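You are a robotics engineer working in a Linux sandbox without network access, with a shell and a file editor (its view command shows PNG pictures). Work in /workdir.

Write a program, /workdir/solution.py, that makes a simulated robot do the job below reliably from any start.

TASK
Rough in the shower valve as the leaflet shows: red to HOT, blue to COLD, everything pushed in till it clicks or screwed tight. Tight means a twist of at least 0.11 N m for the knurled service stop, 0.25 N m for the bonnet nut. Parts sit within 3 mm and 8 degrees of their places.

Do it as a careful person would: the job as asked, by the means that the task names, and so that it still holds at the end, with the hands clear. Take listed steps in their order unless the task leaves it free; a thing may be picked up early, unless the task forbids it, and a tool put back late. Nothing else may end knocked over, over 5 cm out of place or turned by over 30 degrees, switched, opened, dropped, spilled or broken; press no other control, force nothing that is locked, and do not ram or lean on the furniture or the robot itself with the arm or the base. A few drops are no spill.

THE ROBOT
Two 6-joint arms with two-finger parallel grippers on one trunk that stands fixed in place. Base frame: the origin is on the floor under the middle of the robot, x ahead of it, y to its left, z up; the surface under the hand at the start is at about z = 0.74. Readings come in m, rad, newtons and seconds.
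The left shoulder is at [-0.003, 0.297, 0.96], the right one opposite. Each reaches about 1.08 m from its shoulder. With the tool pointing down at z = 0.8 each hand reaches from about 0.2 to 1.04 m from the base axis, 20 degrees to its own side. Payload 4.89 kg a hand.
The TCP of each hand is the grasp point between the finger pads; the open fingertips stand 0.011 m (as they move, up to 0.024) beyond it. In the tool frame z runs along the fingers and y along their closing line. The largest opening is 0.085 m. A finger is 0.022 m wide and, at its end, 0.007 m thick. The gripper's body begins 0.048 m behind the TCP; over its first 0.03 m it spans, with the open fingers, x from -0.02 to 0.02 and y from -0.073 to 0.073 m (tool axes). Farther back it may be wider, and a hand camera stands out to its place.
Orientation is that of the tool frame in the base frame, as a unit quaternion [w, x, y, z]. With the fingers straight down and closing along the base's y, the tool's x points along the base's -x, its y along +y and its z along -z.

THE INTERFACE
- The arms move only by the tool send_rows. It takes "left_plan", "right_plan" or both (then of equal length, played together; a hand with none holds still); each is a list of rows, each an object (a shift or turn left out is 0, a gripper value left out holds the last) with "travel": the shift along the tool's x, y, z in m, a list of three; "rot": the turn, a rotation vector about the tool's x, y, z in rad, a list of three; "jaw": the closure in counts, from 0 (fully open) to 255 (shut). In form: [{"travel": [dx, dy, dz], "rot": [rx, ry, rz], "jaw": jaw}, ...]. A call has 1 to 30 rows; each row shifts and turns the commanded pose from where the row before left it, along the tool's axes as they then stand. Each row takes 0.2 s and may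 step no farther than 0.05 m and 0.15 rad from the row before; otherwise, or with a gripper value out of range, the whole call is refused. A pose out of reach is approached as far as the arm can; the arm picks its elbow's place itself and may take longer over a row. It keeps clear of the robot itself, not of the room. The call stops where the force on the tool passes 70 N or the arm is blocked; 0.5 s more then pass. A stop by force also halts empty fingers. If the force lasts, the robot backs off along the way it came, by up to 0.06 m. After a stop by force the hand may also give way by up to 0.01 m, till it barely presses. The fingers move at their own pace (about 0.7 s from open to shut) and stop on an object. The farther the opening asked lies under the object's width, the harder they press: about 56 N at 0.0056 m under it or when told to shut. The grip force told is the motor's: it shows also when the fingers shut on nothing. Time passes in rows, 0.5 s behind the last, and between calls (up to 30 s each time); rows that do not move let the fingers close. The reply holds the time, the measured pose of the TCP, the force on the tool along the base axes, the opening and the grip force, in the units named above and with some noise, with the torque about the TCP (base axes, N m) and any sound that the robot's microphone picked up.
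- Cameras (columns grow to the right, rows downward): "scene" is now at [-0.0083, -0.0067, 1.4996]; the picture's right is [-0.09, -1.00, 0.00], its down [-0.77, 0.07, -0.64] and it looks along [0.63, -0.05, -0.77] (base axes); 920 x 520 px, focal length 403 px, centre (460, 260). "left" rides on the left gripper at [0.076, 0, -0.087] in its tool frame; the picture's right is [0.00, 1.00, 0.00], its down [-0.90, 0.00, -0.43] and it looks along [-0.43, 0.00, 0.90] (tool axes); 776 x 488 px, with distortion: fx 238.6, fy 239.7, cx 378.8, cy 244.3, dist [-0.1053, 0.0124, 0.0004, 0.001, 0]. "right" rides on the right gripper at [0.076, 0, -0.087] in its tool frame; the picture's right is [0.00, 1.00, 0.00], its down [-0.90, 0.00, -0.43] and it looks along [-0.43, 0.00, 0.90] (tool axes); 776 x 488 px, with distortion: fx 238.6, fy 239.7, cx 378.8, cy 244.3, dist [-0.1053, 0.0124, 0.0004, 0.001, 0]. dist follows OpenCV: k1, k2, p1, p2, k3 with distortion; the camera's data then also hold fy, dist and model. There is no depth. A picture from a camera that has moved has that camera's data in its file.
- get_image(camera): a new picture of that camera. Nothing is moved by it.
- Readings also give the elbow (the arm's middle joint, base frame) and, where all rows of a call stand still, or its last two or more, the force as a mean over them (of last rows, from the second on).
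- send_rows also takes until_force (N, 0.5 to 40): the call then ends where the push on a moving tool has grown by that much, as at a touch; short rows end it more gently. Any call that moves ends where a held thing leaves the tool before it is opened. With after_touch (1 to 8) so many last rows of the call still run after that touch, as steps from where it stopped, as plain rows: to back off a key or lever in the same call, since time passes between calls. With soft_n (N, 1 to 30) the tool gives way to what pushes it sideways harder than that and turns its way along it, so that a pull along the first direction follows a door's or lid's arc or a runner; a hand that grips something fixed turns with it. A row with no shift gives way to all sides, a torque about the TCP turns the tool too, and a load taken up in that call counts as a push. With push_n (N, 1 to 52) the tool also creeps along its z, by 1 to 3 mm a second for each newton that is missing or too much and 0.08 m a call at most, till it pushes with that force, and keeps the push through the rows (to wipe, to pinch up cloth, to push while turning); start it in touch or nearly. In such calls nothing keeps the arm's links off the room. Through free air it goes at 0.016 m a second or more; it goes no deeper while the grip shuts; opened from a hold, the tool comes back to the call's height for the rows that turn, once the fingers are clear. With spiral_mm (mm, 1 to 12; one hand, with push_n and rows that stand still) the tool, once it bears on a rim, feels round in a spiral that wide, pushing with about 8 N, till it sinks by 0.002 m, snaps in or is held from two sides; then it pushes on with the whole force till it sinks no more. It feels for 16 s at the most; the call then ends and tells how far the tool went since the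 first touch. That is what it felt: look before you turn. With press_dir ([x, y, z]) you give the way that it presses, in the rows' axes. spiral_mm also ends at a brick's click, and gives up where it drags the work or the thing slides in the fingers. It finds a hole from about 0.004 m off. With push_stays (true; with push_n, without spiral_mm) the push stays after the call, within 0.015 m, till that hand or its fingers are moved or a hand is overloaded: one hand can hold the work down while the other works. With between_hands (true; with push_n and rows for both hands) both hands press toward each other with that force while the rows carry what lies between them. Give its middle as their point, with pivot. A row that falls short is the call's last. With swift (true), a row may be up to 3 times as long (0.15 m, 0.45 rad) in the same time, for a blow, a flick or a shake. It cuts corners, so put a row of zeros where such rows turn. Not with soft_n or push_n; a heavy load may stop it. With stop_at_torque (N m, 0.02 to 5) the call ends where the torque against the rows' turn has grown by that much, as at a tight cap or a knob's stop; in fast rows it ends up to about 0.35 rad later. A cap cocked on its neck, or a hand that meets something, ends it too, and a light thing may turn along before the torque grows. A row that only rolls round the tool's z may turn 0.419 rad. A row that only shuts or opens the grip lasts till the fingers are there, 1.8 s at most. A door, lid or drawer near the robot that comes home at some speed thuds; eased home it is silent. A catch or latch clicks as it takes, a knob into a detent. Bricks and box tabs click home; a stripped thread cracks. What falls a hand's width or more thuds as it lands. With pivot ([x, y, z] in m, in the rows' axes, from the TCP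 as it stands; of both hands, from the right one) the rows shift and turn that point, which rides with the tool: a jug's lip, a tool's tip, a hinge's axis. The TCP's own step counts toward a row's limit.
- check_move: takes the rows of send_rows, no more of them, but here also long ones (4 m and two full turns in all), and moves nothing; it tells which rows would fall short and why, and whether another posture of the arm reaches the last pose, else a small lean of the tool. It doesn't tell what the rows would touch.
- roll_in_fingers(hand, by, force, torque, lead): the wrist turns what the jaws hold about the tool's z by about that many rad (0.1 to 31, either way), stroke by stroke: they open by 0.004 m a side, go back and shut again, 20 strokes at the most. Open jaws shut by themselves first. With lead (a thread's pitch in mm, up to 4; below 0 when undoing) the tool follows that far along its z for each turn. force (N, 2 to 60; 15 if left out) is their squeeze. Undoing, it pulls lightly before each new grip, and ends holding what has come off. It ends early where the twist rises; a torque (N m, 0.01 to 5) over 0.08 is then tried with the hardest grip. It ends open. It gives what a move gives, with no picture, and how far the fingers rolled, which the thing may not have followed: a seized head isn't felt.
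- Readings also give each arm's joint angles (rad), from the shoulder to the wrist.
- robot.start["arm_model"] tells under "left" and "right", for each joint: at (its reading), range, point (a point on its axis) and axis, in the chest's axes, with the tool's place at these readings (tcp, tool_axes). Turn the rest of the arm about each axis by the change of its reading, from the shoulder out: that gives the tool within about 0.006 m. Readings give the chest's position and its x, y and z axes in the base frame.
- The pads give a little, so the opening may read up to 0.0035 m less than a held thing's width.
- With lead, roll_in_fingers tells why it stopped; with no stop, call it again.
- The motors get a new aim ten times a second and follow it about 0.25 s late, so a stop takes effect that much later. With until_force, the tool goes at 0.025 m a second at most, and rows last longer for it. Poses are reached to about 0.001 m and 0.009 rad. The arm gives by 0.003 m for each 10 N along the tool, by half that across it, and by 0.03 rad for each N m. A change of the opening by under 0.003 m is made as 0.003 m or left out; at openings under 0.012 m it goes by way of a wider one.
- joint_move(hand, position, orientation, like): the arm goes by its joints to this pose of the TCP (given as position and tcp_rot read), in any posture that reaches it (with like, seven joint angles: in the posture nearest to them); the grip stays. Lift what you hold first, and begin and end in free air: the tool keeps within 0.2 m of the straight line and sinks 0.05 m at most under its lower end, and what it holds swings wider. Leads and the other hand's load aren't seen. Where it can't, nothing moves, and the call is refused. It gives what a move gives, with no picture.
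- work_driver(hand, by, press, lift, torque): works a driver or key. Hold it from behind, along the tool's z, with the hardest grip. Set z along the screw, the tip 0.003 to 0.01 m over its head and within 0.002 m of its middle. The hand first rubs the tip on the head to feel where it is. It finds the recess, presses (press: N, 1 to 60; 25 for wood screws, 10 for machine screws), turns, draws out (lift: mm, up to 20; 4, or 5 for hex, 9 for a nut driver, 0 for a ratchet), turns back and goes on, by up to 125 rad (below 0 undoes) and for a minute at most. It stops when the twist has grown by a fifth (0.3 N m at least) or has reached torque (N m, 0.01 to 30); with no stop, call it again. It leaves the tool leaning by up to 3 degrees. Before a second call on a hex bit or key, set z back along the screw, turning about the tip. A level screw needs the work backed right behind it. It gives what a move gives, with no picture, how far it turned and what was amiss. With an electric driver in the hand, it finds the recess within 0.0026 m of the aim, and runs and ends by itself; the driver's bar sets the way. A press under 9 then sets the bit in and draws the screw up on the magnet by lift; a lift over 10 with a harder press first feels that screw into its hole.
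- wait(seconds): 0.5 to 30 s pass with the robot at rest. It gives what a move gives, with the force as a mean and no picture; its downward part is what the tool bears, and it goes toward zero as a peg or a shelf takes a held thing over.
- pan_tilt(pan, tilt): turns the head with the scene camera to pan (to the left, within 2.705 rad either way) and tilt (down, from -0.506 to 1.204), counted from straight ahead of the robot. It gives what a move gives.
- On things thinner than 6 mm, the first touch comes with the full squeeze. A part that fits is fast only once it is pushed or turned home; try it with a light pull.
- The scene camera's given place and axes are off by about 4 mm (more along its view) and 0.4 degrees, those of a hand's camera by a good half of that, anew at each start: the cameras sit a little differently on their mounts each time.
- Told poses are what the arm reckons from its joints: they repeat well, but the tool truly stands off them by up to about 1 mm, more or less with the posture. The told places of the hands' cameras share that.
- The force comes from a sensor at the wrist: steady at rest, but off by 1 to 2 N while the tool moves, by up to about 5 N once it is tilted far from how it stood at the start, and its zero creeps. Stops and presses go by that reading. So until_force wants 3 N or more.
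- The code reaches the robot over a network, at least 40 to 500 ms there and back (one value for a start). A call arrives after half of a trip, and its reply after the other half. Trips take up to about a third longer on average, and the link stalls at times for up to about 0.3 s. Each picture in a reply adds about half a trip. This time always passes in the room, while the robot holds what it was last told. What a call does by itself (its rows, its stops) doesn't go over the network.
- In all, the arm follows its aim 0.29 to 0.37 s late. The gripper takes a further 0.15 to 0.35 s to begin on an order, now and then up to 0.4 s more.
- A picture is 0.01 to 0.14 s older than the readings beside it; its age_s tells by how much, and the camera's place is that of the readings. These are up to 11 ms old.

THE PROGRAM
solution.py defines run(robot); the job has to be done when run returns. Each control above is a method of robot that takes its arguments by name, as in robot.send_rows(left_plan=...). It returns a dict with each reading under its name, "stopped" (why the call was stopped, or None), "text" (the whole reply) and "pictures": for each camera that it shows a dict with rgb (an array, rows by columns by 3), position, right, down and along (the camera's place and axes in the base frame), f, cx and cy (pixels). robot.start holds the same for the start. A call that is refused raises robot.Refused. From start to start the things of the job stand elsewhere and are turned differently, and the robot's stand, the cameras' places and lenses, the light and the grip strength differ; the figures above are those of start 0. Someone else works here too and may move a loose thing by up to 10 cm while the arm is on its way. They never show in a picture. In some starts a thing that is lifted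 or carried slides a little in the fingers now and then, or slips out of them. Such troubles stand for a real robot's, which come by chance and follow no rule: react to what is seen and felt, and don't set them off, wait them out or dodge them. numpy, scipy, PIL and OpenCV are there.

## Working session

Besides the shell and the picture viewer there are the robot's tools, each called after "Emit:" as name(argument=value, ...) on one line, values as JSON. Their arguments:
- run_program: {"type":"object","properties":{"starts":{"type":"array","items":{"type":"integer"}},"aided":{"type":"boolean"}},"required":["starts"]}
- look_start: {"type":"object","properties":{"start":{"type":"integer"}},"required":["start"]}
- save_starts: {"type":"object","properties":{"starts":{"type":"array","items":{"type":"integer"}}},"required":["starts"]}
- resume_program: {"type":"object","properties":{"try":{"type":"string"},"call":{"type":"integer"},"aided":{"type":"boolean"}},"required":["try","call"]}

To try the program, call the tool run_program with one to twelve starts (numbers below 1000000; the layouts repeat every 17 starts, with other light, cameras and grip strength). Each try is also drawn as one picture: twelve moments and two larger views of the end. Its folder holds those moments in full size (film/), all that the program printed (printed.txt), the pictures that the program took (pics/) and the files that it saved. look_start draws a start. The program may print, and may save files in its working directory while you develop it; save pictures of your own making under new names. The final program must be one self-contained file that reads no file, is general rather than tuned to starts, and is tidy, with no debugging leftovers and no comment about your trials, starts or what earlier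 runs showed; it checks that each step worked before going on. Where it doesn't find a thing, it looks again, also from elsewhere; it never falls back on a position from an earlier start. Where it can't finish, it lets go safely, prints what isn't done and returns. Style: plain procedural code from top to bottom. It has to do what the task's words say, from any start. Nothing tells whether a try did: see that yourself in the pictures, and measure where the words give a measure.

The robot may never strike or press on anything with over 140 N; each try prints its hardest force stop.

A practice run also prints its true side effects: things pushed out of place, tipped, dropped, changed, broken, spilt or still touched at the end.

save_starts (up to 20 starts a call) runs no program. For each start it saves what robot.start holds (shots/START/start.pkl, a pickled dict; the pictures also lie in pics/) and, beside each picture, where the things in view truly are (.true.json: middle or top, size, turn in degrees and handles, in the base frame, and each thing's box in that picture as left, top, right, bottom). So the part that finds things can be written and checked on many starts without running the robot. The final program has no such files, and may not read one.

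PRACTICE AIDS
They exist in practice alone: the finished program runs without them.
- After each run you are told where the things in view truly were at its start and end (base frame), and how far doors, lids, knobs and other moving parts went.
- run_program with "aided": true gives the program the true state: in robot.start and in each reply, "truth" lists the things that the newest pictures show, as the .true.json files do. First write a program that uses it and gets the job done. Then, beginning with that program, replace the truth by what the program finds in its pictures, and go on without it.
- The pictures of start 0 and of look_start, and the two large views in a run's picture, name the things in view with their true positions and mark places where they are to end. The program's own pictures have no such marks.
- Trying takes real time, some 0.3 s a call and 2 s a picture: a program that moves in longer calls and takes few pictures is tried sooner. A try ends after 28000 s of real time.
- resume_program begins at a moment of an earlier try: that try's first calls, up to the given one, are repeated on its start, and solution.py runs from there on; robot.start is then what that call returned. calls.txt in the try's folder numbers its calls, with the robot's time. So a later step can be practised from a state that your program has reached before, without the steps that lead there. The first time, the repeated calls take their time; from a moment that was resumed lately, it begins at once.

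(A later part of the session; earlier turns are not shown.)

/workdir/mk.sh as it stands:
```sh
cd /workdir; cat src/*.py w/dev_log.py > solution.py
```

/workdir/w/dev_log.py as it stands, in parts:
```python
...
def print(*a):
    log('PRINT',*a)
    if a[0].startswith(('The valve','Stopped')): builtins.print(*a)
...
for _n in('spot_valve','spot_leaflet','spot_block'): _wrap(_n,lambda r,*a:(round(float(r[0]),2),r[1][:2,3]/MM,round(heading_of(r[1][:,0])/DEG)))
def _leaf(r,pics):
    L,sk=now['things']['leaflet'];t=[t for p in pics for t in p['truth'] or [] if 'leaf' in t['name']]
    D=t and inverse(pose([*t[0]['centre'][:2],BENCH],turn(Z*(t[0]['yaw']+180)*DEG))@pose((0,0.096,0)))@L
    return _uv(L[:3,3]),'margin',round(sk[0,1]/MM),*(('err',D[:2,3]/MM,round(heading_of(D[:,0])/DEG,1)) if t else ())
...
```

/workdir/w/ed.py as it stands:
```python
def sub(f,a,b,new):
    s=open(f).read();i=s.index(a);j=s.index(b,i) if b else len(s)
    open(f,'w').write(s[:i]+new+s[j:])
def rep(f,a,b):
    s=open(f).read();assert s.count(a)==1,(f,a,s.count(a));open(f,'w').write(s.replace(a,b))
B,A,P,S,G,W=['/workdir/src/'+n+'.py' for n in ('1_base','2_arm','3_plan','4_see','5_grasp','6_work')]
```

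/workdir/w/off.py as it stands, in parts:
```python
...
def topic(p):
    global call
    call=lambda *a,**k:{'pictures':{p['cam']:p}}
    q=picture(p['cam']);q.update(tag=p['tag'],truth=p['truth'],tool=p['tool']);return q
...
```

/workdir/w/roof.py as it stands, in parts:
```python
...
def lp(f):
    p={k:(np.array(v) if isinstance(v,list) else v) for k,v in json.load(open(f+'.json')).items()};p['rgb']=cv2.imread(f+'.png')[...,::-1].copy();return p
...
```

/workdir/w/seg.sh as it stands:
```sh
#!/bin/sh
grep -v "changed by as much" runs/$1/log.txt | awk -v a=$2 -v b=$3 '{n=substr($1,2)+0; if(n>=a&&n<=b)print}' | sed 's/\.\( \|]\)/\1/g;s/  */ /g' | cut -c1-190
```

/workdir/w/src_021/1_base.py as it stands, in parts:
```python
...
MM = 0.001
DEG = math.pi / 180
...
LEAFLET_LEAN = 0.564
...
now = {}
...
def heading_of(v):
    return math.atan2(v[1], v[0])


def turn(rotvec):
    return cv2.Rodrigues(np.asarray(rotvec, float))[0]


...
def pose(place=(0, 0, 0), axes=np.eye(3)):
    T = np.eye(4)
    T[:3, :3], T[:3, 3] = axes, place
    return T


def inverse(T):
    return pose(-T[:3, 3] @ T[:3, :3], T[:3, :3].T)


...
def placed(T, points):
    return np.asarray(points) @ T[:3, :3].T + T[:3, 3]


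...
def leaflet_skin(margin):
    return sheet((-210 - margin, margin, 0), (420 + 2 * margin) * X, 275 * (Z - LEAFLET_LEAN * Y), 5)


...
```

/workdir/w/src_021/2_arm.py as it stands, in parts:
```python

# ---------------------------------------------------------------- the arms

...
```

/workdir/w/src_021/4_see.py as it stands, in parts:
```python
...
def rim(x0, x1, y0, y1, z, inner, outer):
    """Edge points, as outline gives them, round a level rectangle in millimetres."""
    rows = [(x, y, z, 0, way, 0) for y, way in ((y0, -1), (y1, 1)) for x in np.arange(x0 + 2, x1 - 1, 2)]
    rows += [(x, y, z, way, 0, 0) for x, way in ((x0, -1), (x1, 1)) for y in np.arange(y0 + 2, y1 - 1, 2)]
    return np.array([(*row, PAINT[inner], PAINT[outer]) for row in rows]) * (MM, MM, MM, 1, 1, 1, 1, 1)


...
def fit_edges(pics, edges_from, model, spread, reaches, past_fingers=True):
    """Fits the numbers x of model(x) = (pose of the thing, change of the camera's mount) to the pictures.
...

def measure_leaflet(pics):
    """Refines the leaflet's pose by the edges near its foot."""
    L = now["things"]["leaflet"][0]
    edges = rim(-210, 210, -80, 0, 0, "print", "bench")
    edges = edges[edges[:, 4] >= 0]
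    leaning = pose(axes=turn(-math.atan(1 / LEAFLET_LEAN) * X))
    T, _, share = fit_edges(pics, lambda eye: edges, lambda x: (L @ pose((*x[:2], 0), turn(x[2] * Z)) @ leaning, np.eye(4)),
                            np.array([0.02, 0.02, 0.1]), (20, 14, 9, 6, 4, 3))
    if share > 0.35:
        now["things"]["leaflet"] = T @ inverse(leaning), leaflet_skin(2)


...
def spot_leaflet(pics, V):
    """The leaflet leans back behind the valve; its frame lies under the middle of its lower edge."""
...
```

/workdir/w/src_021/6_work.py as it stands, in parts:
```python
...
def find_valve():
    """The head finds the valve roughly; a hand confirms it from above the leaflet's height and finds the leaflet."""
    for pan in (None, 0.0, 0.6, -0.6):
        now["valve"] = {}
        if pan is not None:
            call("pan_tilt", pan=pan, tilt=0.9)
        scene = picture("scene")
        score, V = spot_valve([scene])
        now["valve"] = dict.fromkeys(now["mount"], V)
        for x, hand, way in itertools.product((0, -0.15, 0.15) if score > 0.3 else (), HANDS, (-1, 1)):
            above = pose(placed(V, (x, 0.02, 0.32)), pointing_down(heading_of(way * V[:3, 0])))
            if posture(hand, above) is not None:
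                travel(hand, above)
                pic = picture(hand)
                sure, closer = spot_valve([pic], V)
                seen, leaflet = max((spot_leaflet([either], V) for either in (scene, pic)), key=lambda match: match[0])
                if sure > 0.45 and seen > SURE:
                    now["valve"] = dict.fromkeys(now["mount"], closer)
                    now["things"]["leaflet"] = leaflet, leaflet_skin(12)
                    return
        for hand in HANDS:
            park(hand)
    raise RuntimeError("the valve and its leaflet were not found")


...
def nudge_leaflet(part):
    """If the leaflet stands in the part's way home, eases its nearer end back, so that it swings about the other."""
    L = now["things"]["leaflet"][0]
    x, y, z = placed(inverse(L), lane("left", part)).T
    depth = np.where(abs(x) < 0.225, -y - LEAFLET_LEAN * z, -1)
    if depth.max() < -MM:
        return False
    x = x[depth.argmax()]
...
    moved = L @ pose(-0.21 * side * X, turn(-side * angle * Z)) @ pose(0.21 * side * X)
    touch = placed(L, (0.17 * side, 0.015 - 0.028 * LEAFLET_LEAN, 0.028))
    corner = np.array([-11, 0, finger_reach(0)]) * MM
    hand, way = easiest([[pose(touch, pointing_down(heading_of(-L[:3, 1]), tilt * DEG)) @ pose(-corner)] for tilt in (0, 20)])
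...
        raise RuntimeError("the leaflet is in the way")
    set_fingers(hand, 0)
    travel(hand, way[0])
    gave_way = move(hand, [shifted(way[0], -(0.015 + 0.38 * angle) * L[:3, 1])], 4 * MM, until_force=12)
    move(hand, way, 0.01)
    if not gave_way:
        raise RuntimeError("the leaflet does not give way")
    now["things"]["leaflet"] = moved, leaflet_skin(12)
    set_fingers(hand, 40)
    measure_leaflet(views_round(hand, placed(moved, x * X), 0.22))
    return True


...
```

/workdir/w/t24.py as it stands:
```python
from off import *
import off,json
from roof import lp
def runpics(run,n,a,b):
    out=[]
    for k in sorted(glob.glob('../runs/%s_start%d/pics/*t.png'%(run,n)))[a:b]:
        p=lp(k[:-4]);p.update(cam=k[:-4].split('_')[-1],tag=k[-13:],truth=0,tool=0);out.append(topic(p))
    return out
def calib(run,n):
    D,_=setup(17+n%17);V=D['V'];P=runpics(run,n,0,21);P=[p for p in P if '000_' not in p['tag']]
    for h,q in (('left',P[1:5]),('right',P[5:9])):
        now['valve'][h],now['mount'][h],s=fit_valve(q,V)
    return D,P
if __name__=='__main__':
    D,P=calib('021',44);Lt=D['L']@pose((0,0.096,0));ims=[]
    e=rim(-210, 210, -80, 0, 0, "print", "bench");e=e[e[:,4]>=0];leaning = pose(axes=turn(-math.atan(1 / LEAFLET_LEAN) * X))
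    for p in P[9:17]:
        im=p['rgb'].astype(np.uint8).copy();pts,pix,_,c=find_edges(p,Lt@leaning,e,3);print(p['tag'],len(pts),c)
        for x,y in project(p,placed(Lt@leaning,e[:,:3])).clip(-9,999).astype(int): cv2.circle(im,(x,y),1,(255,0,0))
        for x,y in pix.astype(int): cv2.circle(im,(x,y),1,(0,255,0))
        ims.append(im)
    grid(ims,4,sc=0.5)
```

View /workdir/w/a.png

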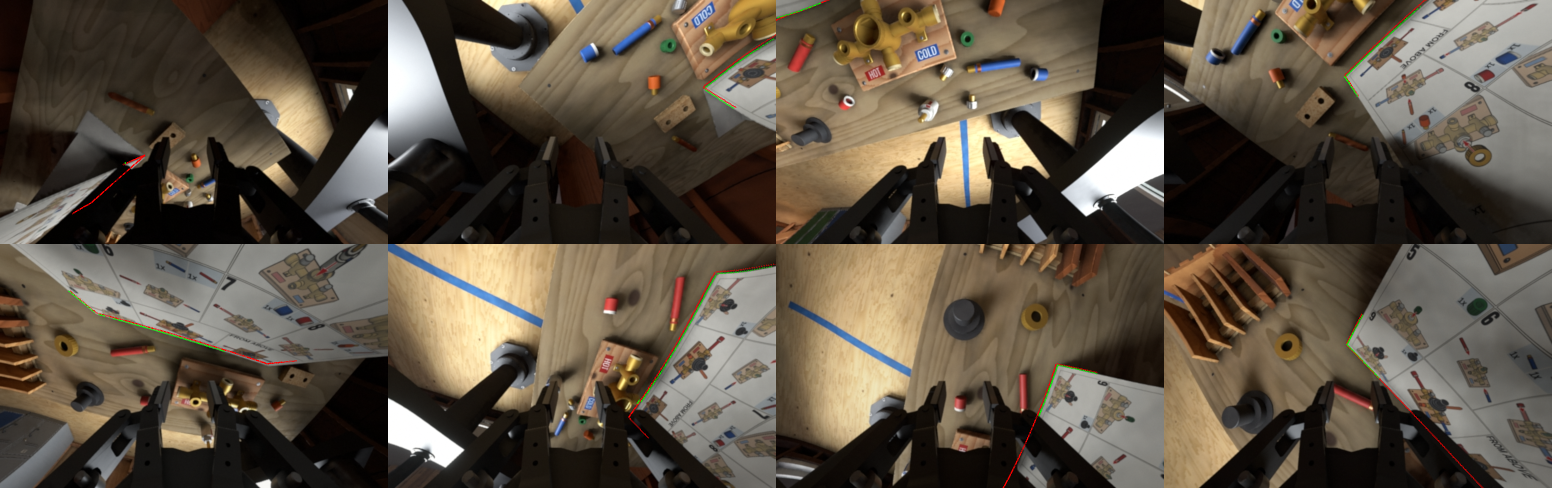

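```bash
cd /workdir && python - <<'E'
exec(open('w/ed.py').read())
sub(S,"def measure_leaflet","# ------",'''def measure_leaflet(pics, margin):
    """Refines the leaflet's pose by the edges near its foot; the hands will then keep margin millimetres more from it."""
    edges = rim(-210, 210, -80, 0, 0, "print", "bench")
    edges = edges[edges[:, 4] >= 0][::2]
    leaning = pose(axes=turn(-math.atan(1 / LEAFLET_LEAN) * X))
    guesses = [now["things"]["leaflet"][0] @ pose(x * X, turn(angle * Z)) for x in (0, -0.025, 0.025) for angle in (0, -0.1, 0.1)]
    T, _, share = max((fit_edges(pics, lambda eye: edges, lambda x: (L @ pose((*x[:2], 0), turn(x[2] * Z)) @ leaning, np.eye(4)),
                                 np.array([0.02, 0.02, 0.1]), (20, 14, 9, 6, 4, 3)) for L in guesses), key=lambda fit: fit[2])
    if share > 0.35:
        now["things"]["leaflet"] = T @ inverse(leaning), leaflet_skin(margin)


''')
rep(W,"    measure_leaflet(pics)\n","    measure_leaflet(pics, 2)\n")
rep(W,"placed(moved, x * X), 0.22))","placed(moved, x * X), 0.22), 2)")
rep(W,'''leaflet, leaflet_skin(12)
                    return''','''leaflet, leaflet_skin(25)
                    measure_leaflet([scene, pic], 12)
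                    return''')
rep('w/dev_log.py',"def _leaf(r,pics):","def _leaf(r,pics,m):")
E
cd w; cat > t25.py <<'E'
from t24 import *
for n in map(int,sys.argv[1:]):
    D,P=calib('021',n);Lt=D['L']@pose((0,0.096,0));V=D['V']
    f=lambda:(((inverse(Lt)@now['things']['leaflet'][0])[:2,3]/MM).round(),round(heading_of((inverse(Lt)@now['things']['leaflet'][0])[:,0])/DEG,1),'m%d'%round(now['things']['leaflet'][1][0,1]/MM))
    k=sorted(glob.glob('../runs/021_start%d/pics/*scene.png'%n))[-1];p=lp(k[:-4]);p.update(cam='scene',tag='',truth=0,tool=0);sc=topic(p)
    M=dict(now['mount']);now['mount']={c:np.eye(4) for c in M}
    now['things']['leaflet']=max((spot_leaflet([e],V) for e in (sc,P[0])),key=lambda m:m[0])[1],leaflet_skin(25);o=[n,*f()];t=time.time()
    measure_leaflet([sc,P[0]],12);o+=['|',*f()];now['mount']=M
    measure_leaflet(P[9:17],2);print(*o,'|',*f(),round(time.time()-t,1),flush=True)
E
(timeout 550 python t25.py 34 35 36 37 38 39 > o1 &  timeout 550 python t25.py 40 41 42 43 44 45 > o2; wait; cat o1 o2); sh seg.sh ../../runs/021_start34 0 170 2>/dev/null | head -3; cd ..; sh w/seg.sh 021_start34 28 170 | head -20;  sed -n 30,168p runs/021_start34/calls.txt | awk '{printf "%s ",substr($4,1,1)}'
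```

```text
34 [4. 1.] 2.0 m25 | [ 5. -1.] -0.2 m12 | [ 2. -1.] -0.5 m2 2.1
35 [-18.  14.] 3.0 m25 | [-1.  1.] 0.4 m12 | [-1. -1.] 0.1 m2 2.0
36 [-12.  11.] 1.0 m25 | [ 1. -2.] 0.2 m12 | [-2. -0.] 0.3 m2 1.8
37 [-31.   7.] 1.0 m25 | [-3. -2.] 0.0 m12 | [-1. -1.] 0.6 m2 1.7
38 [-6. 11.] 4.0 m25 | [-1.  1.] 0.3 m12 | [-1. -1.] 0.3 m2 1.7
39 [-4.  6.] 1.0 m25 | [-4. -2.] -0.3 m12 | [1. 2.] -0.0 m2 1.7
40 [-22.   9.] 1.0 m25 | [-4. -2.] 0.6 m12 | [-69.  -3.] 0.4 m2 2.0
41 [-17.  10.] 1.0 m25 | [-1. -2.] -0.3 m12 | [ 1. -3.] 0.0 m2 1.9
42 [-20.  11.] 3.0 m25 | [-2. -2.] 0.4 m12 | [-0. -2.] -0.1 m2 1.8
43 [-1. -4.] 3.0 m25 | [ 0. -5.] 0.2 m12 | [ 0. -5.] 0.2 m12 1.6
44 [-14.   2.] 4.0 m25 | [-1.  2.] -0.2 m12 | [-1. -5.] -0.2 m2 1.4
45 [-7.  5.] 4.0 m25 | [-2. -1.] -0.5 m12 | [-4. -5.] -0.2 m2 1.8
#30 spot_valve 0.78 [671.4 -86.4] 45
#30 spot_leaflet 0.5 [ 802.3 -317 ] 44
#30 spot_leaflet 0.39 [ 758.1 -350.1] 38
#33 spot_valve 0.82 [664.1 -90.2] 45
#33 spot_leaflet 0.5 [ 802.3 -317 ] 44
#33 spot_leaflet 0.41 [ 745.5 -321.1] 58
#37 spot_valve 0.54 [671.4 -86.4] 45
#37 spot_leaflet 0.5 [ 802.3 -317 ] 44
#37 spot_leaflet 0.34 [ 810.1 -303.2] 44
#40 spot_valve 0.65 [667.1 -87.6] 45
#40 spot_leaflet 0.5 [ 802.3 -317 ] 44
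#40 spot_leaflet 0.14 [ 808.6 -197 ] 66
#44 spot_valve 0.74 [680 -84] 42
#47 spot_valve 0.67 [671.4 -86.4] 45
#47 spot_leaflet 0.5 [ 802.3 -317 ] 42
#47 spot_leaflet 0.38 [ 795.6 -309.6] 42
#50 spot_valve 0.76 [665.6 -88.9] 45
#50 spot_leaflet 0.5 [ 802.3 -317 ] 42
#50 spot_leaflet 0.3 [ 795.6 -309.6] 42
#55 spot_valve 0.7 [672.9 -85 ] 45
g s s g s s s g s s g s s p g s s g s s g s s s s g s s g s s s g s s g s s s g s s g s s s g s s g s s p g s s g s s g s s s g s s g s s s g s s g s s s g s s g s s s g s s g s s s s g s s g s p g s s g s g s g s g s g s s s s g s g s g s g s g s g s g s g s g s g s s g s s g 
```

```bash
cd /workdir && wc -l src/*.py && ls runs | tail -20
```

```text
  302 src/1_base.py
  124 src/2_arm.py
  232 src/3_plan.py
  505 src/4_see.py
  192 src/5_grasp.py
  505 src/6_work.py
 1860 total
019_start17
019_start24
019_start26
019_start27
020_start17
020_start28
020_start30
020_start31
021_start34
021_start35
021_start36
021_start37
021_start38
021_start39
021_start40
021_start41
021_start42
021_start43
021_start44
021_start45
```

```bash
cd /workdir && grep -n "^def " src/*.py
```

```text
src/1_base.py:116:def unit(v):
src/1_base.py:121:def level(angle):
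src/1_base.py:125:def heading_of(v):
src/1_base.py:129:def turn(rotvec):
src/1_base.py:133:def rotvec_of(axes):
src/1_base.py:137:def pose(place=(0, 0, 0), axes=np.eye(3)):
src/1_base.py:143:def inverse(T):
src/1_base.py:147:def shifted(T, by):
src/1_base.py:151:def rolled(T, angle):
src/1_base.py:155:def placed(T, points):
src/1_base.py:159:def axes_along(z, y):
src/1_base.py:165:def pointing_down(heading, tilt=0.0):
src/1_base.py:170:def lean_of(T):
src/1_base.py:174:def turned(profile, origin=(0, 0, 0), axis=Z, own=None):
src/1_base.py:181:def valve_faces():
src/1_base.py:195:def skin(faces, step=3 * MM):
src/1_base.py:209:def sheet(corner, side_a, side_b, step):
src/1_base.py:215:def slab(length, width, height, step):
src/1_base.py:223:def leaflet_skin(margin):
src/1_base.py:227:def valve_skin():
src/1_base.py:236:def cast(faces, eye, rays):
src/1_base.py:253:def aspects(part):
src/1_base.py:277:def new_part(name, kind, own, home, axis):
src/1_base.py:289:def middle(part, T):
src/1_base.py:293:def lies(T):
src/1_base.py:297:def resting(part, place, heading, way):
src/2_arm.py:4:def learn_arm(start):
src/2_arm.py:14:def mirrored(hand, T):
src/2_arm.py:19:def joints_for(hand, T):
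src/2_arm.py:42:def arm_at(hand, q):
src/2_arm.py:57:def call(control, **arguments):
src/2_arm.py:66:def tool(hand):
src/2_arm.py:71:def force(hand):
src/2_arm.py:75:def opening(hand):
src/2_arm.py:79:def finger_reach(width):
src/2_arm.py:84:def set_fingers(hand, width):
src/2_arm.py:89:def between(A, B, step, spin=0.14):
src/2_arm.py:96:def move(hand, way, step=0.045, **options):
src/2_arm.py:112:def settle(hand, T, point=(0, 0, 0)):
src/3_plan.py:4:def hand_balls(width):
src/3_plan.py:16:def part_balls(part, grip):
src/3_plan.py:23:def lowest(T, balls):
src/3_plan.py:27:def surroundings(hand, without=None):
src/3_plan.py:36:def posture(hand, T):
src/3_plan.py:54:def clearance(hand, T, balls, tree):
src/3_plan.py:67:def strain(hand, poses, width, tree, gap):
src/3_plan.py:80:def easiest(ways, touched=None):
src/3_plan.py:88:def raised(hand, T, height):
src/3_plan.py:99:def swing(hand, A, B, step=0.03):
src/3_plan.py:111:def low_way(hand, start, goal, load, tree):
src/3_plan.py:131:def way_between(hand, start, goal):
src/3_plan.py:150:def way_to(hand, goal):
src/3_plan.py:160:def setback(T, text):
src/3_plan.py:166:def setbacks_at(T):
src/3_plan.py:170:def travel(hand, goal):
src/3_plan.py:184:def parking(hand):
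src/3_plan.py:189:def park(hand):
src/3_plan.py:196:def viewpoints(hand, target, distance):
src/3_plan.py:209:def best_view(hand, target, distance):
src/3_plan.py:221:def varied_views(hand, target, distance, count):
src/4_see.py:5:def picture(camera):
src/4_see.py:13:def eye_of(pic):
src/4_see.py:17:def project(pic, points, eye=None):
src/4_see.py:26:def at_height(pic, pixels, height):
src/4_see.py:35:def in_view(pic, pixels, margin=3, past_fingers=True):
src/4_see.py:45:def sample(image, pixels):
src/4_see.py:49:def tone(rgb):
src/4_see.py:55:def outline(faces, eye, ground, step):
src/4_see.py:85:def rim(x0, x1, y0, y1, z, inner, outer):
src/4_see.py:92:def find_edges(pic, T, edges, reach, past_fingers=True):
src/4_see.py:123:def fit_edges(pics, edges_from, model, spread, reaches, past_fingers=True):
src/4_see.py:146:def fit_valve(pics, V):
src/4_see.py:161:def measure_leaflet(pics, margin):
src/4_see.py:175:def work_area(pic):
src/4_see.py:188:def expected(pic, parts):
src/4_see.py:209:def hidden(pic, points, pixels):
src/4_see.py:216:def against_bench(pic, mask):
src/4_see.py:229:def evidence(pic, paint):
src/4_see.py:248:def match_patches(pics, patches, frame, half, pitch, headings):
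src/4_see.py:280:def spot_valve(pics, near=None):
src/4_see.py:289:def spot_leaflet(pics, V):
src/4_see.py:299:def spot_block(pics, V):
src/4_see.py:305:def discounted(pic, known, paints):
src/4_see.py:318:def colour_scores(pics, part, centres, axes):
src/4_see.py:340:def best_match(pics, part, centres, axes, shifts, swings):
src/4_see.py:353:def sightings(pic, part, anyhow=False):
src/4_see.py:373:def loose_parts():
src/4_see.py:378:def apart(part, A, B):
src/4_see.py:382:def known_besides(part):
src/4_see.py:386:def note_parts(pic):
src/4_see.py:416:def fit_part(pics, part, model, spread, reaches, past_fingers=True):
src/4_see.py:422:def matching_edges(pic, part, T, slack=0.4 * MM):
src/4_see.py:426:def turn_to_marks(pics, part, T):
src/4_see.py:446:def measure_resting(pics, part):
src/4_see.py:461:def measure_anyhow(pics, part, place):
src/4_see.py:484:def measure_held(hand):
src/4_see.py:495:def shows_at(pic, part, T):
src/5_grasp.py:5:def backed(T, by):
src/5_grasp.py:9:def pinches(part, T):
src/5_grasp.py:32:def grips(hand, part, T):
src/5_grasp.py:57:def homes(hand, part):
src/5_grasp.py:63:def transfer(hand, tree, choices, goals, approach):
src/5_grasp.py:80:def plan_home(hand, part, choices):
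src/5_grasp.py:86:def cheapest(plans, favoured):
src/5_grasp.py:90:def free_spots(hand, part):
src/5_grasp.py:105:def lane(hand, part):
src/5_grasp.py:111:def best_of_each(plans, sort):
src/5_grasp.py:119:def set_downs(hand, part, choices, way):
src/5_grasp.py:138:def plan_set_down(hand, part, choices):
src/5_grasp.py:151:def plan_direct(part, favoured):
src/5_grasp.py:157:def plan_aside(part, favoured):
src/5_grasp.py:162:def can_be_gripped(part):
src/5_grasp.py:166:def supposing(part, T, test, *arguments):
src/5_grasp.py:174:def hindrance(part, hand):
src/6_work.py:5:def begin(robot):
src/6_work.py:20:def find_valve():
src/6_work.py:46:def views_round(hand, target, distance):
src/6_work.py:55:def measure_valve(hand):
src/6_work.py:69:def working_hand():
src/6_work.py:73:def viewer(target, distance):
src/6_work.py:80:def look_at(target, distance):
src/6_work.py:91:def examine(part, place):
src/6_work.py:101:def search(part):
src/6_work.py:124:def survey():
src/6_work.py:141:def look_closely(part):
src/6_work.py:160:def let_go(hand, width):
src/6_work.py:166:def still_held(hand, plan):
src/6_work.py:171:def last_look(hand, part, pics):
src/6_work.py:185:def pick_up(part, plan, pics):
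src/6_work.py:211:def set_down(part, plan):
src/6_work.py:221:def gap_to(hand, grip, home):
src/6_work.py:226:def short_of(home, grip, gap):
src/6_work.py:231:def push(hand, grip, home, idle, newtons, snaps):
src/6_work.py:251:def line_up(part, plan):
src/6_work.py:271:def feel_in(part, plan):
src/6_work.py:290:def put_on(part, plan):
src/6_work.py:303:def reach_for(part, grips_on_it, width, clear):
src/6_work.py:318:def press_end(part, newtons):
src/6_work.py:336:def screw_down(part):
src/6_work.py:352:def is_there(part):
src/6_work.py:359:def lose(part, place):
src/6_work.py:363:def make_fast(part):
src/6_work.py:375:def nudge_leaflet(part):
src/6_work.py:402:def drag_clear(part):
src/6_work.py:431:def advance(part):
src/6_work.py:453:def empty_hands():
src/6_work.py:471:def do_step(part):
src/6_work.py:487:def run(robot):
```

```bash
cd /workdir && cat src/6_work.py
```

```text
# ---------------------------------------------------------------- looking round

def begin(robot):
    now.update(robot=robot, readings=robot.start, snaps=0, setbacks=[], held=dict.fromkeys(HANDS), things={}, valve={},
               mount=dict.fromkeys(("scene", *HANDS), np.eye(4)), parts=[new_part(*step) for step in STEPS])
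    now["valve skin"], now["valve coat"] = valve_skin()
    now["aim"] = {hand: tool(hand) for hand in HANDS}
    now["parked arm"] = {}
    learn_arm(robot.start)
    for hand in HANDS:
        corners = np.vstack([arm_at(hand, joints_for(hand, parking(hand)))[1], parking(hand)[:3, 3]])
        now["parked arm"][hand] = np.vstack([np.linspace(a, b, 5) for a, b in zip(corners, corners[1:])])
        up = shifted(tool(hand), Z * max(0, parking(hand)[2, 3] - tool(hand)[2, 3]))
        move(hand, [up] + swing(hand, up, parking(hand)))
        set_fingers(hand, 40)


def find_valve():
    """The head finds the valve roughly; a hand confirms it from above the leaflet's height and finds the leaflet."""
    for pan in (None, 0.0, 0.6, -0.6):
        now["valve"] = {}
        if pan is not None:
            call("pan_tilt", pan=pan, tilt=0.9)
        scene = picture("scene")
        score, V = spot_valve([scene])
        now["valve"] = dict.fromkeys(now["mount"], V)
        for x, hand, way in itertools.product((0, -0.15, 0.15) if score > 0.3 else (), HANDS, (-1, 1)):
            above = pose(placed(V, (x, 0.02, 0.32)), pointing_down(heading_of(way * V[:3, 0])))
            if posture(hand, above) is not None:
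                travel(hand, above)
                pic = picture(hand)
                sure, closer = spot_valve([pic], V)
                seen, leaflet = max((spot_leaflet([either], V) for either in (scene, pic)), key=lambda match: match[0])
                if sure > 0.45 and seen > SURE:
                    now["valve"] = dict.fromkeys(now["mount"], closer)
                    now["things"]["leaflet"] = leaflet, leaflet_skin(25)
                    measure_leaflet([scene, pic], 12)
                    return
        for hand in HANDS:
            park(hand)
    raise RuntimeError("the valve and its leaflet were not found")


def views_round(hand, target, distance):
    pics = []
    for view in varied_views(hand, target, distance, 4):
        if way_to(hand, view):
            travel(hand, view)
            pics.append(picture(hand))
    return pics


def measure_valve(hand):
    """Measures the valve as this arm reckons places, and with it how the hand's camera sits."""
    V = now["valve"][hand]
    for distance in (0.17, 0.21):
        pics = views_round(hand, placed(V, 0.04 * Z), distance)
        if not pics:
            return
        found, mount, share = fit_valve(pics, spot_valve(pics, V)[1])
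        if share > 0.6:
            now["valve"][hand], now["mount"][hand] = found, mount
            return
    raise RuntimeError("the %s camera could not measure the valve" % hand)


def working_hand():
    return max(HANDS, key=lambda hand: np.linalg.norm(tool(hand)[:3, 3] - parking(hand)[:3, 3]))


def viewer(target, distance):
    """The hand that sees a place best, and its pose for that; (None, None) if neither can."""
    views = [(view[0] + 0.5 * (hand != working_hand()), hand, view[1])
             for hand in HANDS for view in [best_view(hand, target, distance)] if view]
    return min(views, key=lambda view: view[0], default=(0, None, None))[1:]


def look_at(target, distance):
    """Takes a picture of a place, if a hand can see it, and notes the parts in it."""
    hand, view = viewer(target, distance)
    if hand is None:
        return None
    travel(hand, view)
    pic = picture(hand)
    note_parts(pic)
    return pic


def examine(part, place):
    """Looks at a place from several sides, and tells whether the part is there in any pose."""
    hand, _ = viewer(place, 0.17)
    pics = hand and views_round(hand, place, 0.17)
    T = measure_anyhow(pics, part, place) if pics else None
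    if T is not None:
        part.update(pose=T, score=1, missing=False, last_seen=middle(part, T))
    return T is not None


def search(part):
    """Looks for a part where it was last, then all over the bench; tells whether it was found."""
    V = now["valve"]["left"]
    part.update(pose=None, score=0, tumbled=True, missing=True)
    last = part.get("last_seen", V[:3, 3])
    if "last_seen" in part and examine(part, last):
        return True
    places = placed(V, [(x, y, 0) for x in np.linspace(-0.4, 0.4, 5) for y in (-0.2, 0.1)])
    places = [last * (1, 1, 0) + BENCH * Z] + sorted(places, key=lambda place: np.linalg.norm(place - last))
    hints, tried = [], [last]
    for place in places:
        pic = look_at(place, 0.26)
        if pic:
            hints += sightings(discounted(pic, known_besides(part), part["paints"]), part, anyhow=True)
        for score, T in sorted(hints, key=lambda hint: -hint[0]):
            worth_it = score > SURE + 0.1 or (place is places[-1] and len(tried) < 8)
            if worth_it and np.linalg.norm((tried - middle(part, T))[:, :2], axis=1).min() > 0.04:
                tried.append(middle(part, T))
                if examine(part, middle(part, T)):
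                    return True
    return False


def survey():
    """Looks over the whole bench for the parts and for what else stands there."""
    places = [(-0.33, -0.15), (-0.33, 0.11), (-0.11, 0.13), (-0.11, -0.13),
              (0.11, -0.13), (0.11, 0.13), (0.33, 0.11), (0.33, -0.15)]
    V = now["valve"]["left"]
    pics = [pic for x, y in places for pic in [look_at(placed(V, (x, y, 0)), 0.27)] if pic]
    score, block = spot_block(pics, V)
    if score > 0.3:
        now["things"]["block"] = block, slab(92, 46, 20, 3)
    measure_leaflet(pics, 2)
    for part in sorted(now["parts"], key=lambda part: -part["radius"]):
        if part["score"] < SURE:
            search(part)


# ---------------------------------------------------------------- handling a part

def look_closely(part):
    """Measures a loose part from near by, after looking for it if need be; gives pictures that can serve again."""
    for _ in range(3):
        if part["pose"] is None:
            break
        part["last_seen"] = middle(part, part["pose"])
        pic = None if part["tumbled"] else look_at(part["last_seen"], 0.16)
        if pic is None or part["pose"] is None:
            break
        if np.linalg.norm(middle(part, part["pose"]) - part["last_seen"]) < 0.03:
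            part["pose"] = measure_resting([pic], part)
            if part["pose"] is not None:
                return [pic]
    if not search(part):
        part["troubles"] += 2
        raise RuntimeError("the %s is nowhere to be seen" % part["name"])
    return []


def let_go(hand, width):
    now["held"][hand] = None
    set_fingers(hand, width)
    move(hand, [backed(now["aim"][hand], 50)], 0.012)


def still_held(hand, plan):
    if abs(opening(hand) - plan["shut"]) > 2.5:
        raise RuntimeError("it is not in the fingers as it should be")


def last_look(hand, part, pics):
    """The part's pose once more, from just above; it may have been moved meanwhile."""
    pic = picture(hand)
    if part["tumbled"]:
        matching = matching_edges(discounted(pic, known_besides(part), []), part, part["pose"], MM)
        T = part["pose"] if matching > 0.25 else None
    else:
        T = measure_resting([earlier for earlier in pics if earlier["camera"] == hand] + [pic], part)
    if T is None or apart(part, T, part["pose"]) > 4 * MM:
        note_parts(pic)
        raise RuntimeError("it is no longer where it was")
    return T


def pick_up(part, plan, pics):
    hand = plan["hand"]
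    set_fingers(hand, plan["open"])
    travel(hand, backed(plan["tool"], HOVER))
    T = last_look(hand, part, pics)
    W = T @ inverse(plan["grip"])
    move(hand, [backed(W, HOVER - 15)])
    settle(hand, backed(W, HOVER - 15), Z * HOVER * MM)
    if not move(hand, [W], 4 * MM, until_force=7):
        if np.linalg.norm(tool(hand)[:3, 3] - W[:3, 3]) > 2.5 * MM:
            let_go(hand, plan["open"])
            raise setback(backed(W, HOVER), "the fingers met something on their way down")
        move(hand, [shifted(tool(hand), MM * Z)])
    set_fingers(hand, 0)
    if abs(opening(hand) - plan["shut"]) > 2.5:
        let_go(hand, plan["open"])
        raise setback(backed(W, HOVER), "the fingers missed it")
    grip = inverse(tool(hand)) @ T
    now["held"][hand] = part, shifted(plan["grip"], (grip - plan["grip"])[:3, 3] * (1, 0, 1))
    from_home = (inverse(now["valve"][hand] @ part["home"]) @ T)[:3, 3] / MM
    if math.hypot(*from_home[:2]) < 6 and from_home[2] < part["free"]:
        move(hand, [shifted(now["aim"][hand], (part["free"] + 5 - from_home[2]) * MM * T[:3, 2])], 3 * MM)
    move(hand, [shifted(now["aim"][hand], 0.03 * Z)], 0.01)
    still_held(hand, plan)


def set_down(part, plan):
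    hand = plan["hand"]
    W = plan["goal"] @ inverse(now["held"][hand][1])
    travel(hand, shifted(W, 0.03 * Z))
    move(hand, [shifted(W, -2 * MM * Z)], 2 * MM, until_force=4)
    still_held(hand, plan)
    part.update(pose=plan["goal"], score=1, tumbled=round(plan["goal"][2, 2]) != part["ways"][0])
    let_go(hand, plan["open"])


def gap_to(hand, grip, home):
    """How many millimetres a part that sits so in the tool still has to go."""
    return (tool(hand) @ grip - home)[:3, 3] @ home[:3, 2] / MM


def short_of(home, grip, gap):
    """The tool's pose when the part is gap millimetres from home."""
    return shifted(home, gap * MM * home[:3, 2]) @ inverse(grip)


def push(hand, grip, home, idle, newtons, snaps):
    """Pushes toward home bit by bit: till one more snap is heard, the force is reached or the part slides.

    Then it eases off. Gives the greatest force.
    """
    out, most = home[:3, 2], 0
    for _ in range(40):
        load = (force(hand) - idle) @ out
        most = max(most, load)
        give = np.linalg.norm((tool(hand) - now["aim"][hand])[:3, 3])
        if load > newtons or give > 0.025 or gap_to(hand, grip, home) < -3 or (now["snaps"] > snaps and load > 8):
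            break
        if not move(hand, [shifted(now["aim"][hand], -np.clip((newtons - load) / 7, 1.5, 5) * MM * out)], 2 * MM):
            break
    ease = ((force(hand) - idle) @ out - 4) / max(1, (force(hand) - idle) @ out)
    if ease > 0.3:
        move(hand, [shifted(now["aim"][hand], ease * ((tool(hand) - now["aim"][hand])[:3, 3] @ out) * out)], 4 * MM)
    return most


def line_up(part, plan):
    """Brings the held part before its place and checks how it sits in the fingers; gives the plan that then holds."""
    hand = plan["hand"]
    for _ in range(3):
        grip = now["held"][hand][1]
        before = short_of(plan["goal"], grip, part["free"] + 12)
        if not np.allclose(before, now["aim"][hand]):
            travel(hand, before)
        still_held(hand, plan)
        seen, share = measure_held(hand)
        slide = inverse(grip) @ seen
        if np.linalg.norm(slide[:3, 3]) < 2.4 * MM and slide[2, 2] > math.cos(5 * DEG) and (share > 0.38 or part["troubles"]):
            return plan
        now["held"][hand] = part, seen
        plan = share > 0.68 and plan_home(hand, part, [dict(plan, grip=seen, cost=0)])
        if not plan:
            break
    raise RuntimeError("it has slid in the fingers")


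def feel_in(part, plan):
    """Feels the lined-up part in and pushes a push fit as far as the grip allows; tells whether it is past every rim."""
    hand, home, grip = plan["hand"], plan["goal"], now["held"][plan["hand"]][1]
    move(hand, [short_of(home, grip, part["free"] + 5)], 4 * MM)
    settle(hand, short_of(home, grip, part["free"] + 5), grip[:3, 3])
    idle, snaps = force(hand), now["snaps"]
    move(hand, [short_of(home, grip, -1)], 2 * MM, until_force=5)
    still_held(hand, plan)
    if gap_to(hand, grip, home) > part["entered"]:
        call("send_rows", **{hand + "_plan": [{}] * 3}, push_n=12, spiral_mm=5,
             press_dir=(-home[:3, 2] @ tool(hand)[:3, :3]).tolist())
        now["aim"][hand] = tool(hand)
        still_held(hand, plan)
    if gap_to(hand, grip, home) < part["entered"] and not part["twist"]:
        push(hand, grip, home, idle, 46, snaps)
    part["snapped"] = now["snaps"] > snaps and gap_to(hand, grip, home) < 4
    return gap_to(hand, grip, home) < min(part["entered"], 24)


def put_on(part, plan):
    """Puts the held part in its place; a push fit that doesn't click is drawn out and tried once more."""
    hand = plan["hand"]
    for last_try in (False, True):
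        plan = line_up(part, plan)
        if feel_in(part, plan) and (part["snapped"] or part["twist"] or part["kind"] == "cartridge" or last_try):
            part.update(on_valve=True, pose=plan["goal"], score=1)
            let_go(hand, plan["open"])
            return
        move(hand, [short_of(plan["goal"], now["held"][hand][1], part["free"] + 12)], 4 * MM)
    raise RuntimeError("it would not go in")


def reach_for(part, grips_on_it, width, clear):
    """Takes an empty hand to clear millimetres before a part on the valve; gives the hand, its grip and the home."""
    hand = working_hand()
    choices = [dict(cost=0, grip=grip, open=width) for grip in grips_on_it]
    plan = cheapest([transfer(h, surroundings(h, part), [dict(choice, hand=h) for choice in choices], homes(h, part),
                              part["pose"][:3, 2] * clear * MM) for h in HANDS], hand)
    if plan is None:
        raise RuntimeError("no hand can get at it on the valve")
    hand, before = plan["hand"], short_of(plan["goal"], plan["grip"], clear)
    set_fingers(hand, width)
    travel(hand, before)
    settle(hand, before)
    return hand, plan["grip"], plan["goal"]


def press_end(part, newtons):
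    """Presses on the part's far end with the fingertips; gives how many millimetres it then is from home."""
    tip, top = finger_reach(part["straddle"]), part["top"]
    if lies(part["pose"]):
        touches = [pose(np.array([way * 11, 0, tip - 6]) * MM, turn(tilt * DEG * Y) @ axes_along(-way * X, -Z)) @ pose(-top * MM * Z)
                   for way in (1, -1) for tilt in ((0, 20, -20) if part["kind"] == "riser" else (0,))]
    else:
        touches = [pose((tip + top) * MM * Z, axes_along(-Z, level(roll * DEG))) for roll in range(0, 360, 90)]
    clear = min(part["free"], part["entered"] + 6) + 6
    hand, grip, home = reach_for(part, touches, part["straddle"], clear)
    idle = force(hand)
    move(hand, [short_of(home, grip, -3)], 2.5 * MM, until_force=5)
    push(hand, grip, home, idle, newtons, math.inf)
    gap = gap_to(hand, grip, home)
    move(hand, [short_of(home, grip, clear)], 0.01)
    return gap


def screw_down(part):
    """Turns a part that sits on its thread till it is tight; tells whether the twist rose as asked."""
    grip = pose((finger_reach(part["width"]) + part["bare"]) * MM * Z, axes_along(-Z, Y))
    hand, grip, home = reach_for(part, [grip], part["width"] + 13, 30)
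    tight = False
    if move(hand, [short_of(home, grip, 5)], 4 * MM, until_force=7):
        for _ in range(3):
            reply = call("roll_in_fingers", hand=hand, by=24, force=20, torque=part["twist"], lead=1.5)
            now["aim"][hand] = tool(hand)
            tight = "torque asked for" in reply["text"]
            if tight or gap_to(hand, grip, home) < -1.5:
                break
    let_go(hand, part["width"] + 13)
    return tight


def is_there(part):
    """Whether a look from above shows the part on the valve."""
    pic = look_at(middle(part, part["pose"]), 0.2)
    seen = pic and shows_at(pic, part, now["valve"][pic["camera"]] @ part["home"])
    return seen is None or seen > 0.35


def lose(part, place):
    part.update(on_valve=False, tumbled=True, pose=None, score=0, last_seen=place)


def make_fast(part):
    """Screws or presses a part that has been put on, and checks that it is home; if not, it counts as loose again."""
    for _ in range(2 * is_there(part)):
        if part["twist"] and not screw_down(part):
            continue
        if part["snapped"] or abs(press_end(part, 5 if part["twist"] else 52)) < 2.2:
            part["done"] = True
            return
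    lose(part, middle(part, part["pose"]))
    raise RuntimeError("it is not home")


def nudge_leaflet(part):
    """If the leaflet stands in the part's way home, eases its nearer end back, so that it swings about the other."""
    L = now["things"]["leaflet"][0]
    x, y, z = placed(inverse(L), lane("left", part)).T
    depth = np.where(abs(x) < 0.225, -y - LEAFLET_LEAN * z, -1)
    if depth.max() < -MM:
        return False
    x = x[depth.argmax()]
    side, angle = np.sign(x), (0.75 * depth.max() + 4 * MM) / (abs(x) + 0.21)
    moved = L @ pose(-0.21 * side * X, turn(-side * angle * Z)) @ pose(0.21 * side * X)
    touch = placed(L, (0.17 * side, 0.015 - 0.028 * LEAFLET_LEAN, 0.028))
    corner = np.array([-11, 0, finger_reach(0)]) * MM
    hand, way = easiest([[pose(touch, pointing_down(heading_of(-L[:3, 1]), tilt * DEG)) @ pose(-corner)] for tilt in (0, 20)])
    if not hand or np.linalg.norm(moved[:3, 3] - now.setdefault("leaflet place", L[:3, 3])) > 0.046:
        raise RuntimeError("the leaflet is in the way")
    set_fingers(hand, 0)
    travel(hand, way[0])
    gave_way = move(hand, [shifted(way[0], -(0.015 + 0.38 * angle) * L[:3, 1])], 4 * MM, until_force=12)
    move(hand, way, 0.01)
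    if not gave_way:
        raise RuntimeError("the leaflet does not give way")
    now["things"]["leaflet"] = moved, leaflet_skin(12)
    set_fingers(hand, 40)
    measure_leaflet(views_round(hand, placed(moved, x * X), 0.22), 2)
    return True


def drag_clear(part):
    """Draws a part that can't be gripped toward more room, with the fingertips resting on it."""
    points = placed(part["pose"], part["skin"])
    top = points[points[:, 2] > points[:, 2].max() - MM].mean(0)
    around = surroundings("left", part).data
    around = cKDTree(around[around[:, 2] > points[:, 2].min() + 3 * MM, :2])

    def crowding(shift):
        near = sum(np.exp(-around.query((points + k * shift)[:, :2])[0] / 0.015).mean() for k in (0.25, 0.5, 0.75, 1))
        to_edge = placed(inverse(now["valve"]["left"]), top + shift)[1] - 0.12
        return near + 100 * max(0, to_edge) + 20 * max(0, math.hypot(*(top + shift)[:2]) - 0.9)

    for shift in sorted((0.035 * level(heading * DEG) for heading in range(0, 360, 20)), key=crowding)[:5]:
        touches = [pose(top, pointing_down(heading * DEG, tilt * DEG)) @ pose(-finger_reach(0) * MM * Z)
                   for heading in range(0, 360, 30) for tilt in (0, 20, 40)]
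        hand, way = easiest([[shifted(T, 0.012 * Z), T, shifted(T, shift / 2), shifted(T, shift)] for T in touches], part)
        if hand:
            set_fingers(hand, 0)
            travel(hand, way[0])
            move(hand, [shifted(way[1], -3 * MM * Z)], 2 * MM, until_force=4)
            move(hand, [shifted(now["aim"][hand], shift - MM * Z)], 2 * MM, until_force=12)
            move(hand, [shifted(now["aim"][hand], 0.03 * Z)], 0.01)
            set_fingers(hand, 40)
            now["setbacks"].append(way[0])
            lose(part, middle(part, part["pose"]) + shift / 2)
            return
    raise RuntimeError("there is no room to grip the " + part["name"])


def advance(part):
    """Does the next thing that brings a loose part nearer to its place."""
    for other in loose_parts():
        if other is not part and other["pose"] is None and not other["missing"]:
            search(other)
    if nudge_leaflet(part):
        return
    pics = look_closely(part)
    moving = hindrance(part, working_hand()) or part
    if moving is not part:
        pics = look_closely(moving)
    plan = (moving is part and plan_direct(part, working_hand())) or plan_aside(moving, working_hand())
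    if not plan:
        drag_clear(moving)
    elif plan["home"]:
        pick_up(moving, plan, pics)
        put_on(moving, plan)
    else:
        pick_up(moving, plan, pics)
        set_down(moving, plan)


def empty_hands():
    """Notes a part that has left the fingers as lost; one that is still held is set down."""
    for hand in HANDS:
        if now["held"][hand] is None:
            continue
        part, grip = now["held"][hand]
        width = opening(hand)
        plan = width > 5 and plan_set_down(hand, part, [dict(cost=0, hand=hand, grip=grip, shut=width, open=width + 10)])
        if plan:
            set_down(part, plan)
            continue
        if width > 5:
            move(hand, [shifted(tool(hand), (BENCH - tool(hand)[2, 3]) * Z)], 4 * MM, until_force=4)
        lose(part, middle(part, tool(hand) @ grip) * (1, 1, 0) + (BENCH + 0.02) * Z)
        let_go(hand, width + 10 * (width > 5))
        set_fingers(hand, 40)


def do_step(part):
    for _ in range(16):
        try:
            empty_hands()
            if part["on_valve"]:
                make_fast(part)
                return
            advance(part)
        except (RuntimeError, now["robot"].Refused) as trouble:
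            print("%s: %s" % (part["name"], trouble))
            part["troubles"] += 1
            if part["troubles"] > 7:
                break
    raise RuntimeError("the %s could not be fitted" % part["name"])


def run(robot):
    try:
        begin(robot)
        find_valve()
        for hand in HANDS:
            measure_valve(hand)
        survey()
        for part in now["parts"]:
            do_step(part)
    except (RuntimeError, robot.Refused) as trouble:
        print("Stopped:", trouble)
    try:
        empty_hands()
        for hand in HANDS:
            park(hand)
    except (RuntimeError, robot.Refused) as trouble:
        print("The hands could not be put away:", trouble)
    undone = [part["name"] for part in now["parts"] if not part["done"]]
    print("Not done: " + ", ".join(undone) if undone else "The valve is roughed in.")
```

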